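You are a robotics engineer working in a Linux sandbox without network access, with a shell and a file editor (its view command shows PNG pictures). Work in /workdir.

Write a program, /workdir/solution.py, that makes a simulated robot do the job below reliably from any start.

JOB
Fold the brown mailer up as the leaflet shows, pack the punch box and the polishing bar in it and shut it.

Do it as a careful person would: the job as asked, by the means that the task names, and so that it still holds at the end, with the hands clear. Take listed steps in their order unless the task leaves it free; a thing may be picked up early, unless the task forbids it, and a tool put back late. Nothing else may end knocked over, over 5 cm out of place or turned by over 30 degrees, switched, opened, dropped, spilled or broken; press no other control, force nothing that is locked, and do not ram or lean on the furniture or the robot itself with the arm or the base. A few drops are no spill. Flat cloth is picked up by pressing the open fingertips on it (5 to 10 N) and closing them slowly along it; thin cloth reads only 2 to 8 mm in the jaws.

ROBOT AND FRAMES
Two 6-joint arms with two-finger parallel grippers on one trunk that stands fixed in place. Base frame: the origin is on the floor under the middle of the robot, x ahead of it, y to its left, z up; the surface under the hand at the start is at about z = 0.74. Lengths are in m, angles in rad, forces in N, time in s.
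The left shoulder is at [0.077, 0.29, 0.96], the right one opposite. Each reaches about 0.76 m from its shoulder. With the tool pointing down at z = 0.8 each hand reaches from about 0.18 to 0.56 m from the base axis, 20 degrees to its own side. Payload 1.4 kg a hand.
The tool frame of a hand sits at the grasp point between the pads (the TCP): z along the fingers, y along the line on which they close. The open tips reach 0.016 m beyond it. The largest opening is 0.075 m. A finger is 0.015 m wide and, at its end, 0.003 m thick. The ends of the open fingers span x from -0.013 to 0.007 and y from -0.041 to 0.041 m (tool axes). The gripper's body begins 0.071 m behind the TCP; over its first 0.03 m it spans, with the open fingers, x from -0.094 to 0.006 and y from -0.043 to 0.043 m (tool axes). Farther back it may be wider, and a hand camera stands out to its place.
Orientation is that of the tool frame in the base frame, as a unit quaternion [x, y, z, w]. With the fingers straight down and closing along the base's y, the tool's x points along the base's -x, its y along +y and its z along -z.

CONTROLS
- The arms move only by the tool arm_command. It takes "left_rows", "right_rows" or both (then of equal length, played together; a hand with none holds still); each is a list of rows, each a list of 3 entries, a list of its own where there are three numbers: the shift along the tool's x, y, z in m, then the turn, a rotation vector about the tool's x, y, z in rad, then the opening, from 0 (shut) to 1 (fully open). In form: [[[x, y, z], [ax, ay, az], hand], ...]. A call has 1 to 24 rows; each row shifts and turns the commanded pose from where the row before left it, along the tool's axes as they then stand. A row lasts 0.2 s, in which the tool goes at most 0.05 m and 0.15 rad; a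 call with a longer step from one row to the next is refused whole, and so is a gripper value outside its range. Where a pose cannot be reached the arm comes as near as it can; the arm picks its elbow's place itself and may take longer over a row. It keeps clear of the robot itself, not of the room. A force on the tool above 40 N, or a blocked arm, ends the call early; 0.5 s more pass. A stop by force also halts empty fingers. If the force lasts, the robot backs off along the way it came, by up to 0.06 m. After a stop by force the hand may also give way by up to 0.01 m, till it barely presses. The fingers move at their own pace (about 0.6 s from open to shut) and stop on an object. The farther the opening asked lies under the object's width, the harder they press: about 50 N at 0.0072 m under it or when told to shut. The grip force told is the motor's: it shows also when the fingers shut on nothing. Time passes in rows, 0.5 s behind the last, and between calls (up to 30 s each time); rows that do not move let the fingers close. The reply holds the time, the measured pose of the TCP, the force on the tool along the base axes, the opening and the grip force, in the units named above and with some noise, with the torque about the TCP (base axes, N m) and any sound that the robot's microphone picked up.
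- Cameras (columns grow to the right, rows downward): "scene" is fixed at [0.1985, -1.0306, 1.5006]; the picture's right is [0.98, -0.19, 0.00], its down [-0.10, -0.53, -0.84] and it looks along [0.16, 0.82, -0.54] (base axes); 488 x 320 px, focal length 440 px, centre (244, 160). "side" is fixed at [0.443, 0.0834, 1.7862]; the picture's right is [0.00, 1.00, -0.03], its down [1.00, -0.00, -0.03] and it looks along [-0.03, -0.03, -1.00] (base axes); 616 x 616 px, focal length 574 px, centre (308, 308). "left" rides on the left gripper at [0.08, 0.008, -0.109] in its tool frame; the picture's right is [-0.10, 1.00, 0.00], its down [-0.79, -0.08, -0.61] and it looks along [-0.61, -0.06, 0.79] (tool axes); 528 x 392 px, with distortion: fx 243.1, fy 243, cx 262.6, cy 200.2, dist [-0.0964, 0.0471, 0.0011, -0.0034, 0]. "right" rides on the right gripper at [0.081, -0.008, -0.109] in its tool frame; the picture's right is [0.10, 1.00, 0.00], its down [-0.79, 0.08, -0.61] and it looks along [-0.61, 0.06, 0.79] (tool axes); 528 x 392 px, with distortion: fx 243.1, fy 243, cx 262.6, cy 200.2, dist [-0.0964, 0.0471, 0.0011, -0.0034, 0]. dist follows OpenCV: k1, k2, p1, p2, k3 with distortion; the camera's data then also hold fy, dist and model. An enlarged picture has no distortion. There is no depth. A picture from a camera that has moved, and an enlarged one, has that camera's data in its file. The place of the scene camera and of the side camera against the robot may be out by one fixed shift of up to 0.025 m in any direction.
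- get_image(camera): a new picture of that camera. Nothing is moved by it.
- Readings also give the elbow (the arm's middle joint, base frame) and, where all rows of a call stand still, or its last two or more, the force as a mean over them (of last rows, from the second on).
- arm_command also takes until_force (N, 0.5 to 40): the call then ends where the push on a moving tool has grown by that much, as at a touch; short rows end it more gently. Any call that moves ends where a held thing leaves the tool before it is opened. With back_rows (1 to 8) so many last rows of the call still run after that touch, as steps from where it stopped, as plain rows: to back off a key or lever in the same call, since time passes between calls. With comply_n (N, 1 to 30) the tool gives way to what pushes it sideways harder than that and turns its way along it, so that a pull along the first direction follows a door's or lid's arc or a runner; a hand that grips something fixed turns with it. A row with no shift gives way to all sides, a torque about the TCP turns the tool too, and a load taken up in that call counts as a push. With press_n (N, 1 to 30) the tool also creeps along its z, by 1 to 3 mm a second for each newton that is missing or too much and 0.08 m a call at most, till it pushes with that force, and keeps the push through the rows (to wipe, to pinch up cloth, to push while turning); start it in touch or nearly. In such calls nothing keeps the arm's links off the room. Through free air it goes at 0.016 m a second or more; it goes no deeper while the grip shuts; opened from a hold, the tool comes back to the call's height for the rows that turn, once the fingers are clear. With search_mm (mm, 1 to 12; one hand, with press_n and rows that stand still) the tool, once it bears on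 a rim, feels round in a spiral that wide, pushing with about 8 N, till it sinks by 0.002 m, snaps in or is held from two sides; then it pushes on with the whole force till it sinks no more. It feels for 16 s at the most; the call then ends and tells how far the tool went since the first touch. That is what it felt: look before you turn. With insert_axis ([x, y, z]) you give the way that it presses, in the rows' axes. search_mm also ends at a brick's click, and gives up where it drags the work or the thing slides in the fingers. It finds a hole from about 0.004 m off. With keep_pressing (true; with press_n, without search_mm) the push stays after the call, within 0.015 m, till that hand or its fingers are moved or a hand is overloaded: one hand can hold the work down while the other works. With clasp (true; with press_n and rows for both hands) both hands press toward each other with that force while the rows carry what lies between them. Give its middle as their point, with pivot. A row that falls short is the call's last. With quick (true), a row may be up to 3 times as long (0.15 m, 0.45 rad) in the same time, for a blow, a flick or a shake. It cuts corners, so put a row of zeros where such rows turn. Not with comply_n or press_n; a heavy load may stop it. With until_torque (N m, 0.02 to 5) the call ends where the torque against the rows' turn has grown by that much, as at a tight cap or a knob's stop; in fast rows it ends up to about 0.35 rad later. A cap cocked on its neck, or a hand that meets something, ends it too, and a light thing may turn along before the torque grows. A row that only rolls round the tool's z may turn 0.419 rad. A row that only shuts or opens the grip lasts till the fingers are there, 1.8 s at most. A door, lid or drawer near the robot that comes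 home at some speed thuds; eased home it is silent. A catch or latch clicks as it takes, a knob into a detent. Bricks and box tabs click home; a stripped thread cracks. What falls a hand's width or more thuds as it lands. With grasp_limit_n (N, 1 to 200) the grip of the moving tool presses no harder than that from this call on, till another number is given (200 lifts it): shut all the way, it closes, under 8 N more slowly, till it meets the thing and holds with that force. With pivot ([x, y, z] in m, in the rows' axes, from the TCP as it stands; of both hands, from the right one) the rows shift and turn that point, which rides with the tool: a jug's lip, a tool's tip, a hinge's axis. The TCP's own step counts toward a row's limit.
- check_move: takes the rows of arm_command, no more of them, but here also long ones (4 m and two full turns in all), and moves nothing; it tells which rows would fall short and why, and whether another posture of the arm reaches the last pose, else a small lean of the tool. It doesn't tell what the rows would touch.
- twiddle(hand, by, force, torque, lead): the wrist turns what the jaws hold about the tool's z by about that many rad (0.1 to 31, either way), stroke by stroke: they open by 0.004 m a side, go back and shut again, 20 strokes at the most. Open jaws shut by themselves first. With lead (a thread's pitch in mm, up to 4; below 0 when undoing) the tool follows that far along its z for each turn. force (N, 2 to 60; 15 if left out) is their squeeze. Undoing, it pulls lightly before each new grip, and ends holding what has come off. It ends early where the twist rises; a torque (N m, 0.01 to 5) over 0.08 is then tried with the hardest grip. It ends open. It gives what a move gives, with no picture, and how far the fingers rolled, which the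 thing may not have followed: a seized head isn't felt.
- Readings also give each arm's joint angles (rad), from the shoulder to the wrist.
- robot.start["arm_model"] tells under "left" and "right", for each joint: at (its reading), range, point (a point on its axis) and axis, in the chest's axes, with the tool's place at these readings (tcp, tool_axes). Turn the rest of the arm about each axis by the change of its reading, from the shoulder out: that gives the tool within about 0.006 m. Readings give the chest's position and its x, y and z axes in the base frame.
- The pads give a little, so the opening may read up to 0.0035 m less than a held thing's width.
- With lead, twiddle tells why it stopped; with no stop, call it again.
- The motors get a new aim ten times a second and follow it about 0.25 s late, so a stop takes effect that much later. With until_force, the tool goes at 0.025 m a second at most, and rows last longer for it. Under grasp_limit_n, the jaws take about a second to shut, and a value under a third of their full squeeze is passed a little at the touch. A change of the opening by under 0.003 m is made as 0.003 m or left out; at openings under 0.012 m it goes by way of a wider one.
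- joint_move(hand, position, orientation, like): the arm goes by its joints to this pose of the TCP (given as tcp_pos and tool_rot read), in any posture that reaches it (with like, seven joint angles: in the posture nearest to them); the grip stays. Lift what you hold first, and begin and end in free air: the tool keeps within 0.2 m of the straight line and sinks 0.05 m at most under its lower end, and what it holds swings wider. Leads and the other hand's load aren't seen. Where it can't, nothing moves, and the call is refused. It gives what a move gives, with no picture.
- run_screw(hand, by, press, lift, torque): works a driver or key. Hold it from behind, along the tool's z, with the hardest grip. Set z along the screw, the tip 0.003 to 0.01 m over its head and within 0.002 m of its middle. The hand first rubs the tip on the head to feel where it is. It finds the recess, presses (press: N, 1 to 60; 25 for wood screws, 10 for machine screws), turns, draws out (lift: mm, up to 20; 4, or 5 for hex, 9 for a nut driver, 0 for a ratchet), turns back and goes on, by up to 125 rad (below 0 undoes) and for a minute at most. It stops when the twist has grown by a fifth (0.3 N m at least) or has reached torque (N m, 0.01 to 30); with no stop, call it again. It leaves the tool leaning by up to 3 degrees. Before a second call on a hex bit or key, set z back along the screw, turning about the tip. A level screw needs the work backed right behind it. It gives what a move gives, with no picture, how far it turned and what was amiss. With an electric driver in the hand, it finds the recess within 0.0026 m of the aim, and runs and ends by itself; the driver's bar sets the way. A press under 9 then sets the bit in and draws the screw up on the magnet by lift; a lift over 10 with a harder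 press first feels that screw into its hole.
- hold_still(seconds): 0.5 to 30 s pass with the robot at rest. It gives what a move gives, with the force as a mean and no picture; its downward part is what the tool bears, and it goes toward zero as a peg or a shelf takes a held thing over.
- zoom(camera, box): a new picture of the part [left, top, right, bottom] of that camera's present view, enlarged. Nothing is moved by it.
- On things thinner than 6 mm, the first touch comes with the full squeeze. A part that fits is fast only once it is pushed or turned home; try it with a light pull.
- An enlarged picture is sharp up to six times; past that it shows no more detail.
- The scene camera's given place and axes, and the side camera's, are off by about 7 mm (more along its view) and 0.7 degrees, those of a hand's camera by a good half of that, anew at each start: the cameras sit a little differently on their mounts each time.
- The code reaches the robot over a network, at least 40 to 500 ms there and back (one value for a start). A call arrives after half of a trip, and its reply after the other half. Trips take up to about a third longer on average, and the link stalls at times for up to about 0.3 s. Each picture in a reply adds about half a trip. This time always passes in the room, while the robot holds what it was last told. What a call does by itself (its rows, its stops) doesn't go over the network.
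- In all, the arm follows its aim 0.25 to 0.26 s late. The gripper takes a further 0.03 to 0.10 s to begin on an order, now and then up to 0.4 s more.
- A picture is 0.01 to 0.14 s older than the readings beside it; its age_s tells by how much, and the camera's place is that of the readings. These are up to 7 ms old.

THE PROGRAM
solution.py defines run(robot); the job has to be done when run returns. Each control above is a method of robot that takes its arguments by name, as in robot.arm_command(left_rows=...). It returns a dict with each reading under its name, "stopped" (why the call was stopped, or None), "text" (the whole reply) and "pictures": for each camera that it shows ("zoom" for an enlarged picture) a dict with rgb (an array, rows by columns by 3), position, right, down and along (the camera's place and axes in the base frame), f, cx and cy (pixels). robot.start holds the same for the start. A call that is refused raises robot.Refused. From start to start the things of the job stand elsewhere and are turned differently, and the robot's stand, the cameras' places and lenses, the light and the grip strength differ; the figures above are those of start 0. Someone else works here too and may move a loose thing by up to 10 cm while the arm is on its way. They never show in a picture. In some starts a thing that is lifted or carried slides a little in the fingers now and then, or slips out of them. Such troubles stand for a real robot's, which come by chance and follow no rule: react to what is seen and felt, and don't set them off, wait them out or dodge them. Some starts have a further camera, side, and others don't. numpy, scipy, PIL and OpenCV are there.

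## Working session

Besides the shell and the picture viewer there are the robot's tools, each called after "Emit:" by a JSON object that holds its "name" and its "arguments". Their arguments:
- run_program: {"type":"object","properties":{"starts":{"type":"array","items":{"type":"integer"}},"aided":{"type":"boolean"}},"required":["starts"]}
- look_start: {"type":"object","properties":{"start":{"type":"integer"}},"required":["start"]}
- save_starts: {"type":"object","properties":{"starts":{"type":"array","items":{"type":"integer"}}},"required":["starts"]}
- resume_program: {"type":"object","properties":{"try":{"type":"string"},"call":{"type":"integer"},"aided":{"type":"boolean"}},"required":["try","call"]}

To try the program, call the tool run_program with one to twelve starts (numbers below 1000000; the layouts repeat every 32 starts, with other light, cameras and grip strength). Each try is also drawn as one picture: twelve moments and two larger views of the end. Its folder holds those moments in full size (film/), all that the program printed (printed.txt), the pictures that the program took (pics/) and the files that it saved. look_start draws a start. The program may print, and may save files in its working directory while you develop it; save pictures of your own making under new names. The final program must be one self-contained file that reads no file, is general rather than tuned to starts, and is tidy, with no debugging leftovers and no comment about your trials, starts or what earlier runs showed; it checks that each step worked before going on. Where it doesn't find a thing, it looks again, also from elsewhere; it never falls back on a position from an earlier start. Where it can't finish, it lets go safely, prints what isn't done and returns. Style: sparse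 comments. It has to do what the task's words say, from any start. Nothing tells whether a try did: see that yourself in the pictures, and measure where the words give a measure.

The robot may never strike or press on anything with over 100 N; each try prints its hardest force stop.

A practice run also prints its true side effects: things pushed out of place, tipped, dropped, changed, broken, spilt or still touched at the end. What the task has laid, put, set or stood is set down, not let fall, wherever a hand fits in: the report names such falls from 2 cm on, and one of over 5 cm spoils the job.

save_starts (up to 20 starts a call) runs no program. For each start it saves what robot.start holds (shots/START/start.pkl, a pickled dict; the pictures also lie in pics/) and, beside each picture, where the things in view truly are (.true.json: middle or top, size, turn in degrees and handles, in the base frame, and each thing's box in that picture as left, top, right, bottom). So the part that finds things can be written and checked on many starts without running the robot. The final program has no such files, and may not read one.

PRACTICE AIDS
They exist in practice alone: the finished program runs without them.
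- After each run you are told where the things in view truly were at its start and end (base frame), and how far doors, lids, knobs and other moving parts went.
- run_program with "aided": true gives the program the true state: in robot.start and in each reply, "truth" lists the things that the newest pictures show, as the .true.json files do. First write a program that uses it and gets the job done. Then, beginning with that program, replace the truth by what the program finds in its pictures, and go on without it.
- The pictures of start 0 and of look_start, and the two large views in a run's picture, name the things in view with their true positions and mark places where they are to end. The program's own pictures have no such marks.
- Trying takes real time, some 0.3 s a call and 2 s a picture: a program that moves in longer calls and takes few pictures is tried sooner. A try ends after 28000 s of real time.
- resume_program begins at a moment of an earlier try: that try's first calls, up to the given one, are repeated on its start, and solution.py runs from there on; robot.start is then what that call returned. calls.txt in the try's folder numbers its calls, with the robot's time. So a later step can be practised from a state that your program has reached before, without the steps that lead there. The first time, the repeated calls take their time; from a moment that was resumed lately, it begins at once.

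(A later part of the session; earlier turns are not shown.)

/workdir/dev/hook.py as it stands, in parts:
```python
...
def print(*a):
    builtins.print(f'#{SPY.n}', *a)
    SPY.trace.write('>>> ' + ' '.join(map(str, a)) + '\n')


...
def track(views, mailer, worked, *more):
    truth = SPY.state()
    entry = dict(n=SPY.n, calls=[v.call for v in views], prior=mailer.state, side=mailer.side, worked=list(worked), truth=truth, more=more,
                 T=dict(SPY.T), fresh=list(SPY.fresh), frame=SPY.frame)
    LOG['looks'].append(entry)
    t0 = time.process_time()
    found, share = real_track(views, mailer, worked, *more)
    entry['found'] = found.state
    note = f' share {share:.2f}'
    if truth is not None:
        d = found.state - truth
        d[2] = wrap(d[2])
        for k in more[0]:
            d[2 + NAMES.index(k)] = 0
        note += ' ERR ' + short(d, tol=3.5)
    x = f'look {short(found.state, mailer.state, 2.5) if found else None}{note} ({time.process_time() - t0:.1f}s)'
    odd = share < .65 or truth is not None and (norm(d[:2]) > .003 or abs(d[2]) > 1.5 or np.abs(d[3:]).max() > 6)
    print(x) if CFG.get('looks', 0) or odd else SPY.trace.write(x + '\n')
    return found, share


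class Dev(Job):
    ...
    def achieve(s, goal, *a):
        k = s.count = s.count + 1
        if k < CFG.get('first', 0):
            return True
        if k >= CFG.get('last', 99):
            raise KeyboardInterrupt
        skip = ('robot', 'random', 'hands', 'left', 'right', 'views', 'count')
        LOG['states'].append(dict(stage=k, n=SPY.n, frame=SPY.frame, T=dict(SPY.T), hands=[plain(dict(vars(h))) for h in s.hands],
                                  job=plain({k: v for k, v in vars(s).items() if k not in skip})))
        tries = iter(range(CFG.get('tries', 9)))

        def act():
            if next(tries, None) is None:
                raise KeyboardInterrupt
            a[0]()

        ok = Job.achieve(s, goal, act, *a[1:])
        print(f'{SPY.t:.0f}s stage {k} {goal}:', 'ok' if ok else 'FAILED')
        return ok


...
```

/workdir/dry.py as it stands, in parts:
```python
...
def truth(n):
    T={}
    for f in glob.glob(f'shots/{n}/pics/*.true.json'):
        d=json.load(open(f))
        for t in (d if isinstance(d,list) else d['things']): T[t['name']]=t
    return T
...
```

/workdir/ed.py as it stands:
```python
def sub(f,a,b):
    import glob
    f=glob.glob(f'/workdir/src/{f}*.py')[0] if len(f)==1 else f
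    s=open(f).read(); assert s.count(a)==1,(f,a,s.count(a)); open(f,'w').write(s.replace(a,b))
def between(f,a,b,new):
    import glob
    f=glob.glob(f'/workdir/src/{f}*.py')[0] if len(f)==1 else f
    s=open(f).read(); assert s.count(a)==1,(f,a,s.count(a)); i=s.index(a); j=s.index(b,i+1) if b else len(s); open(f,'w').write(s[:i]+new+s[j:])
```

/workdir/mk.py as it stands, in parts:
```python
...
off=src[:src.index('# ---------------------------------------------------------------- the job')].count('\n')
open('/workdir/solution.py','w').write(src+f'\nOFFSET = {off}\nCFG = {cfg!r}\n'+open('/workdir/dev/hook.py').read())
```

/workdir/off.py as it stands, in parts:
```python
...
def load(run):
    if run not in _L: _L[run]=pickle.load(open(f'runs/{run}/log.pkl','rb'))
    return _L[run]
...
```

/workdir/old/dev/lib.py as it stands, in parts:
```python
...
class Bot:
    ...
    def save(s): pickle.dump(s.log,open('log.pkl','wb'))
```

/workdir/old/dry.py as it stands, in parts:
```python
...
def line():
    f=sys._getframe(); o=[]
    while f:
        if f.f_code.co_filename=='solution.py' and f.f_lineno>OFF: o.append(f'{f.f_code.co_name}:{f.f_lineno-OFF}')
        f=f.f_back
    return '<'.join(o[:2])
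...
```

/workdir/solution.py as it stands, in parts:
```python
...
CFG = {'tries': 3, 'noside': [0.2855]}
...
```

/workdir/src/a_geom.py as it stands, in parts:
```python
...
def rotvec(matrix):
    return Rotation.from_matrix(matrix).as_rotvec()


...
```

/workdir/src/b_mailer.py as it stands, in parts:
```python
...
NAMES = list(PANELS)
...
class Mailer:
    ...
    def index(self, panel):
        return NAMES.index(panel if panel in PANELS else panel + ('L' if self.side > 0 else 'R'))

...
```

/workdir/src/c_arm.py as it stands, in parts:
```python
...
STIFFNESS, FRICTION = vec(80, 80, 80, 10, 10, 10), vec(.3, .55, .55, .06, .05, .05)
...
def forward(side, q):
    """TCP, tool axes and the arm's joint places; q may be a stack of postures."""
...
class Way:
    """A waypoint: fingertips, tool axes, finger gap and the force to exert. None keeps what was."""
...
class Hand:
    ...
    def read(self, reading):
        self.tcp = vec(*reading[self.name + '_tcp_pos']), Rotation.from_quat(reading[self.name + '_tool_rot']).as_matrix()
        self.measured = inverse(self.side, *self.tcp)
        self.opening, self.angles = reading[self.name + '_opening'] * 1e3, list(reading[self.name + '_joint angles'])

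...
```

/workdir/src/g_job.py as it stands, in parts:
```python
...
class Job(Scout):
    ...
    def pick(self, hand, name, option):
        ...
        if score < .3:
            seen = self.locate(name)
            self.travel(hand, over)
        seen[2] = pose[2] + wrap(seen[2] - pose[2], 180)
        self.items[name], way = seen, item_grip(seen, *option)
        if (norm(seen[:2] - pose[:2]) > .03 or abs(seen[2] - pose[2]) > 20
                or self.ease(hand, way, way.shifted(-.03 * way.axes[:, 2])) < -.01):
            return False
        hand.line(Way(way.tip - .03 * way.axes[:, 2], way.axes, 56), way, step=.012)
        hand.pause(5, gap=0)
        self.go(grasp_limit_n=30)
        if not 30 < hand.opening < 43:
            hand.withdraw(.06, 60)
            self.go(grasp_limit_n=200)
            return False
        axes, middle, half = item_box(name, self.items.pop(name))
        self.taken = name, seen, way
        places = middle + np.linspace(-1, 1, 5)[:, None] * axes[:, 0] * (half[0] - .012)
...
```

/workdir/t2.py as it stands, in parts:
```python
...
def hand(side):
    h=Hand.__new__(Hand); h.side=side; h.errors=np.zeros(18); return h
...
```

View /workdir/runs/073_start25/film.png

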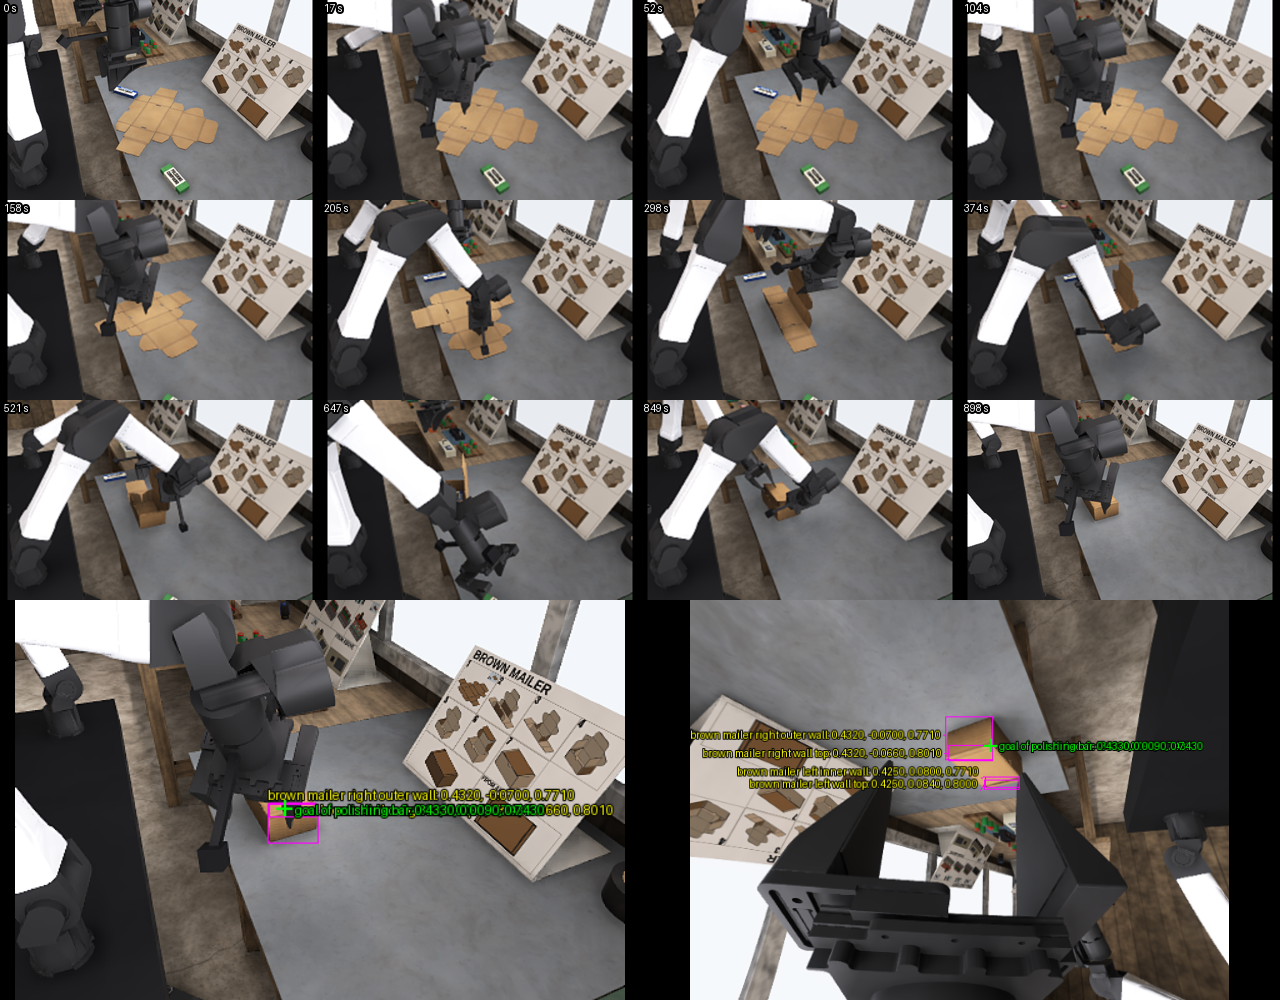

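```bash
cd /workdir && cat > /tmp/p.py <<'EOF'
import os; os.chdir('/workdir')
exec(open('off.py').read())
np.set_printoptions(precision=2,suppress=True,linewidth=200)
L=pickle.load(open('runs/073_start25/log.pkl','rb'))
def J6(side,q):
    p,R,_=forward(side,q); out=[]
    for k in range(6):
        d=np.zeros(6); d[k]=1e-5; p2,R2,_=forward(side,q+d); out.append(np.r_[p2-p,rotvec(R2@R.T)]/1e-5)
    return np.array(out).T
for v in L['views']:
    if v['call'] in (301,333,273,274,275):
        q=v['q'][1 if v['camera']=='right' else 0]; J=J6(-1 if v['camera']=='right' else 1,q)
        G=np.linalg.inv(J.T)[:3]*FRICTION
        print(v['call'],v['camera'],q,'fric force',np.abs(G).sum(1))
EOF
python3 /tmp/p.py; ls runs/073_start25/pics | grep -n "30[0-3]\|33[23]" | head; sed -n '299,303p' runs/073_start25/calls.txt; grep -h "^#302" runs/073_start25/trace.txt
```

```text
301 right [-0.32  0.11  2.51 -0.03  1.88  0.72] fric force [4.44 2.49 3.15]
333 right [-0.33  0.09  2.54 -0.05  1.88  0.71] fric force [4.46 2.55 3.24]
179:300_zoom.json
180:300_zoom.png
181:301_zoom.json
182:301_zoom.png
203:332_zoom.json
204:332_zoom.png
299 634.1 s zoom
300 638.1 s arm_command
301 638.2 s get_image
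302 640.9 s arm_command
303 643.5 s arm_command
#302 641s pick:543<pack:637<attempt:834 | 422,35,-110.2 lid=2 pun(434,41,751,-107,0) |l -57,44,104 e4,7,2 F0,-3,0 o2 |r 486,126,8 e1,-2,2 F-1,1,0 o56 stopped=stopped in row 7 (right hand): the force on the tool passed its limit at 40 N (the readings are from after the stop); the commanded pose is now the measured one
```

```bash
cd /workdir && python3 - <<'EOF'
from PIL import Image
a=[Image.open(f'runs/073_start25/pics/{n}') for n in sorted(__import__('os').listdir('runs/073_start25/pics')) if n.endswith('png') and int(n[:3]) in (302,334)]
import os
print([n for n in sorted(os.listdir('runs/073_start25/pics')) if n.endswith('png') and 298<int(n[:3])<336])
W=sum(i.width for i in a); im=Image.new('RGB',(W,a[0].height)); x=0
for i in a: im.paste(i,(x,0)); x+=i.width
im.save('/tmp/v.png')
EOF
grep -h "pol(" runs/073_start25/trace.txt | cut -c1-220 | head -12
```

```text
['299_zoom.png', '300_zoom.png', '301_zoom.png', '307_zoom.png', '308_zoom.png', '309_zoom.png', '312_left.png', '320_zoom.png', '321_zoom.png', '322_zoom.png', '329_zoom.png', '330_zoom.png', '331_zoom.png', '332_zoom.png']
#1 3s anchor:<retire:<survey:<survey:1041<attempt:834 | 451,-69,-133.9 pun(401,117,748,-49,0) pol(411,-365,748,-78,0) |l -167,-358,237 e1,0,-2 F-3,2,3 o75
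#58 127s pick:543<park:622<clear_table:627<lay_out:166<crease_lid:242<attempt:834 | 446,-74,-134.2 pol(408,-365,749,-78,0) |r 245,177,5 e3,-1,-0 F2,-2,0 o36
#59 128s pick:553<park:622<clear_table:627<lay_out:166<crease_lid:242<attempt:834 | 446,-74,-134.2 pol(408,-365,778,-78,0) |r 245,177,35 e2,-2,-0 F-0,1,-3 o36
#60 131s set_down:558<lay:568<park:623<clear_table:627<lay_out:166<crease_lid:242<attempt:834 | 446,-74,-134.2 pol(379,-454,748,-60,0) |r 330,218,5 e3,-3,-1 F-0,-0,4 o36
#335 701s pick:553<pack:637<attempt:834 | 420,36,-109.5 pol(374,-452,774,-60,1) |l -58,43,101 e2,3,-2 F1,4,14 o2 |r 486,119,34 e-0,-5,-3 F-0,1,-4 o36
#336 706s set_down:558<pack:651<attempt:834 | 420,36,-109.4 pol(367,59,856,68,21) |l -58,43,101 e2,2,-2 F1,4,13 o2 |r -5,-62,114 e5,-67,88 F7,-2,-2 o36
#337 710s set_down:558<pack:651<attempt:834 | 420,36,-109.4 pol(431,42,772,68,12) |l -59,43,101 e2,2,-2 F0,3,13 o2 |r -10,4,29 e-0,-2,3 F1,-2,6 o36
#338 712s set_down:563<pack:651<attempt:834 | 420,36,-109.4 pol(430,43,768,68,0) |l -59,43,101 e2,2,-2 F-0,4,13 o2 |r -12,5,31 e-3,0,5 F2,-1,3 o44
#345 722s carry:119<hold_lid:112<offer_lid:683<fold_first_wing:688<attempt:834 | 433,1,-83.3 lid=10 pun(443,9,751,-80,0) pol(441,9,768,94,0) |l -56,38,103 e0,-0,2 F-1,5,2 o2
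#354 737s braced:<sweep:88<fold_wing:672<fold_first_wing:689<attempt:834 | 429,1,-85.3 wR=37 pun(440,9,751,-82,0) pol(437,9,768,92,0) |l -57,40,100 e-1,0,-2 F-3,-4,12 o2 |r 88,39,109 e0,0,3 F6,11,-3 o15
#408 857s shut:783<attempt:834 | 424,5,-87.3 tuck=102 pun(434,12,751,-84,0) pol(432,13,768,90,0) |l -75,-43,119 e0,1,-1 F4,4,-3 o46 |r 42,-12,83 e1,-0,-3 F-0,1,2 o0Traceback (most recent call last):
  File "<stdin>", line 5, in <module>
IndexError: list index out of range
```

View /tmp/v.png

```text
The path /tmp/v.png does not exist. Please provide a valid path.
```

View /workdir/runs/073_start25/pics/312_left.png

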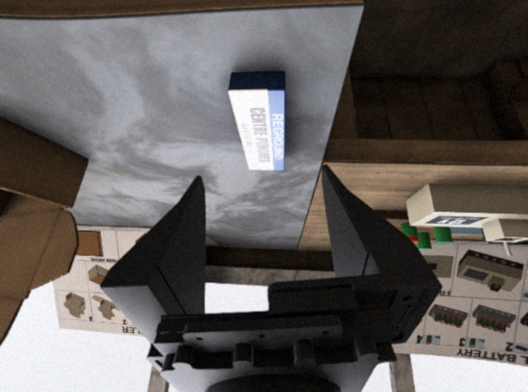

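```bash
cd /workdir && ls runs/073_start25/pics | grep -v zoom | grep png | tr '\n' ' '; grep -h "pick:543" runs/07[0-3]*/trace.txt | sed 's/<[a-z_:0-9<]*//' | awk '{print}' | cut -c1-170 | tail -40
```

```text
000_left.png 000_right.png 000_scene.png 000_side.png 004_scene.png 005_right.png 006_left.png 007_side.png 012_left.png 014_left.png 017_left.png 019_left.png 021_left.png 026_right.png 028_right.png 031_right.png 033_right.png 036_right.png 038_right.png 041_right.png 043_right.png 047_right.png 051_left.png 053_left.png 056_left.png 058_left.png 063_left.png 072_right.png 092_right.png 103_right.png 312_left.png 343_right.png 377_right.png #50 110s pick:543 | 443,-112,-42.9 |l -222,137,6 e2,1,0 F-2,0,2 o36
#57 127s pick:543 | 443,-112,-42.9 |r 133,-209,3 e-3,-1,-3 F1,-0,0 o36
#316 679s pick:543 | 421,-39,-71.1 |l -300,-14,5 e-0,0,-1 F-0,2,1 o37 |r 57,41,100 e0,1,-2 F1,3,13 o2
#347 744s pick:543 | 419,38,-110.2 |l -59,43,98 e0,2,-5 F-0,4,13 o2 |r 396,99,8 e2,1,1 F0,-1,0 o36
#50 106s pick:543 | 419,108,-110.6 |l -270,-15,7 e-1,2,2 F-1,-0,1 o36
#57 123s pick:543 | 419,108,-110.5 |r 223,205,3 e1,-0,-2 F-1,1,0 o36
#269 576s pick:543 | 421,-39,-70.6 |l -387,218,9 e2,2,2 F-0,-2,2 o36 |r 56,43,100 e-2,2,-3 F0,4,12 o2
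#302 637s pick:543 | 423,38,-108.7 |l -56,43,101 e0,2,-2 F1,4,12 o2 |r 242,372,7 e-2,0,1 F-0,-1,0 o36
#309 651s pick:543 | 423,38,-108.9 pol(621,-259,749,119,0) |l -57,42,101 e0,2,-2 F0,3,12 o2 |r 219,286,7 e-1,2,1 F-1,3,2 o36
#51 116s pick:543 | 445,-2,-110.3 |r 104,234,7 e-0,2,1 F1,-2,1 o36
#267 622s pick:543 | 418,-39,-70.4 |l -378,152,7 e-0,1,0 F-1,-2,1 o37 |r 58,42,99 e0,1,-4 F0,5,13 o2
#295 689s pick:543 | 418,37,-109.6 |l -60,43,97 e0,2,-5 F-0,4,12 o2 |r 294,337,8 e-0,2,1 F1,-4,0 o36
#53 127s pick:543 | 405,-39,-48.5 |l -273,164,4 e1,1,-2 F-1,0,-0 o36
#280 639s pick:543 | 420,-40,-71.0 |l -362,-17,6 e1,1,-0 F-1,0,3 o37 |r 57,43,100 e0,1,-2 F-1,3,13 o2
#311 703s pick:543 | 422,37,-108.4 |l -58,44,97 e-0,2,-5 F-0,4,12 o2 |r 391,24,6 e-1,-2,0 F1,-1,3 o36
#51 118s pick:543 | 439,81,52.4 |l 253,110,8 e2,-0,2 F1,-0,0 o36
#58 134s pick:543 | 439,81,52.4 |r -257,-104,5 e-1,1,-1 F1,-0,-0 o36
#254 582s pick:543 | 420,-36,-70.5 |l -402,254,6 e0,0,-1 F-1,0,1 o37 |r 59,42,102 e-1,2,-0 F-1,4,14 o2
#281 635s pick:543 | 420,41,-108.4 |l -55,43,98 e-1,2,-5 F-2,5,13 o2 |r 315,75,8 e0,0,1 F0,-2,1 o36
#51 108s pick:543 | 446,-74,-134.1 |l -99,-161,5 e0,3,-0 F-0,-1,0 o36
#58 127s pick:543 | 446,-74,-134.2 pol(408,-365,749,-78,0) |r 245,177,5 e3,-1,-0 F2,-2,0 o36
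#272 586s pick:543 | 422,-41,-71.1 |l -295,67,7 e1,-0,1 F-0,-1,2 o37 |r 57,43,97 e3,2,-5 F-0,4,12 o2
#302 641s pick:543 | 422,35,-110.2 lid=2 pun(434,41,751,-107,0) |l -57,44,104 e4,7,2 F0,-3,0 o2 |r 486,126,8 e1,-2,2 F-1,1,0 o56 stopped=stopped in row 7 (right hand): th
#334 700s pick:543 | 420,36,-109.5 |l -58,43,101 e2,3,-2 F-1,4,14 o2 |r 488,125,8 e1,1,2 F0,-0,2 o36
#51 114s pick:543 | 419,76,-172.8 pol(560,-263,748,-49,0) |r -32,338,4 e2,-0,-2 F1,1,1 o0
#57 127s pick:543 | 419,76,-172.8 |r -100,370,7 e-2,-0,1 F-1,-1,0 o36
#301 606s pick:543 | 418,-40,-71.1 |l -375,170,8 e0,2,2 F-0,-1,-0 o36 |r 57,44,96 e0,1,-6 F2,4,12 o2
#341 676s pick:543 | 417,-40,-70.6 |l -341,151,6 e-0,2,-0 F-0,-0,1 o36 |r 58,44,98 e0,1,-4 F-1,5,12 o2
#372 737s pick:543 | 419,40,-108.6 |l -58,43,98 e-1,4,-4 F1,3,12 o2 |r 366,-2,6 e0,0,-0 F0,0,2 o36
```

```bash
cd /workdir && python3 - <<'EOF'
from PIL import Image
a=[Image.open(f'runs/073_start25/pics/{n}_right.png') for n in (343,377)]
W=sum(i.width for i in a); im=Image.new('RGB',(W,a[0].height)); x=0
for i in a: im.paste(i,(x,0)); x+=i.width
im.save('/tmp/v.png')
EOF
```

```text
(no output)
```

View /tmp/v.png

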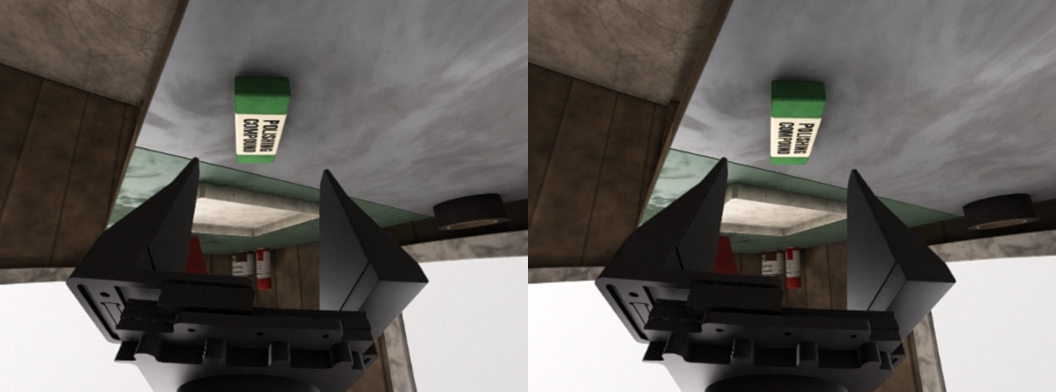

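```bash
cd /workdir && python3 - <<'EOF'
from ed import *
sub('g','''        hand.line(Way(way.tip - .03 * way.axes[:, 2], way.axes, 56), way, step=.012)
''','''        hand.line(*[Way(way.tip - back * way.axes[:, 2], way.axes, 56) for back in (.03, .012, .006, .003, 0)], step=.012)
''')
h='/workdir/dev/hook.py'
sub(h,"np.abs(d[3:]).max() > 6)","max(abs(v) - (14 if k.startswith(('top', 'inner')) else 30 if k.startswith('wing') and truth[2 + NAMES.index('lid')] > 80 else 0) for k, v in zip(NAMES[1:], d[3:])) > 6)")
sub(h,"""        print(f'{SPY.t:.0f}s stage {k} {goal}:', 'ok' if ok else 'FAILED')
""","""        x = f'{SPY.t:.0f}s stage {k} {goal}: ' + ('ok' if ok else 'FAILED') + f' in {used[0]}'
        print(x) if used[0] > 1 or not ok or k == 13 else SPY.trace.write('>>> ' + x + '\\n')
""")
sub(h,"        tries = iter(range(CFG.get('tries', 9)))\n","        tries, used = iter(range(CFG.get('tries', 9))), [0]\n")
sub(h,"            a[0]()\n","            used[0] += 1\n            a[0]()\n")
EOF
python3 dry.py 14 2>&1 | grep -v joint; python3 mk.py tries=3 noside=16,21
```

```text
14 0.35 ok 245 calls 698 s 101 pics cpu 19
    park pun -5->[0.67 0.34 0.  ] 35
    lay:571<park:623<clear_table:627<lay_out:166<crease_lid:242<attempt:834: l ITEM punch box 4
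    park pol -5->[ 0.52 -0.42 30.  ] 36
    lay:571<park:623<clear_table:627<lay_out:166<crease_lid:242<attempt:834: r ITEM polishing bar 2
```

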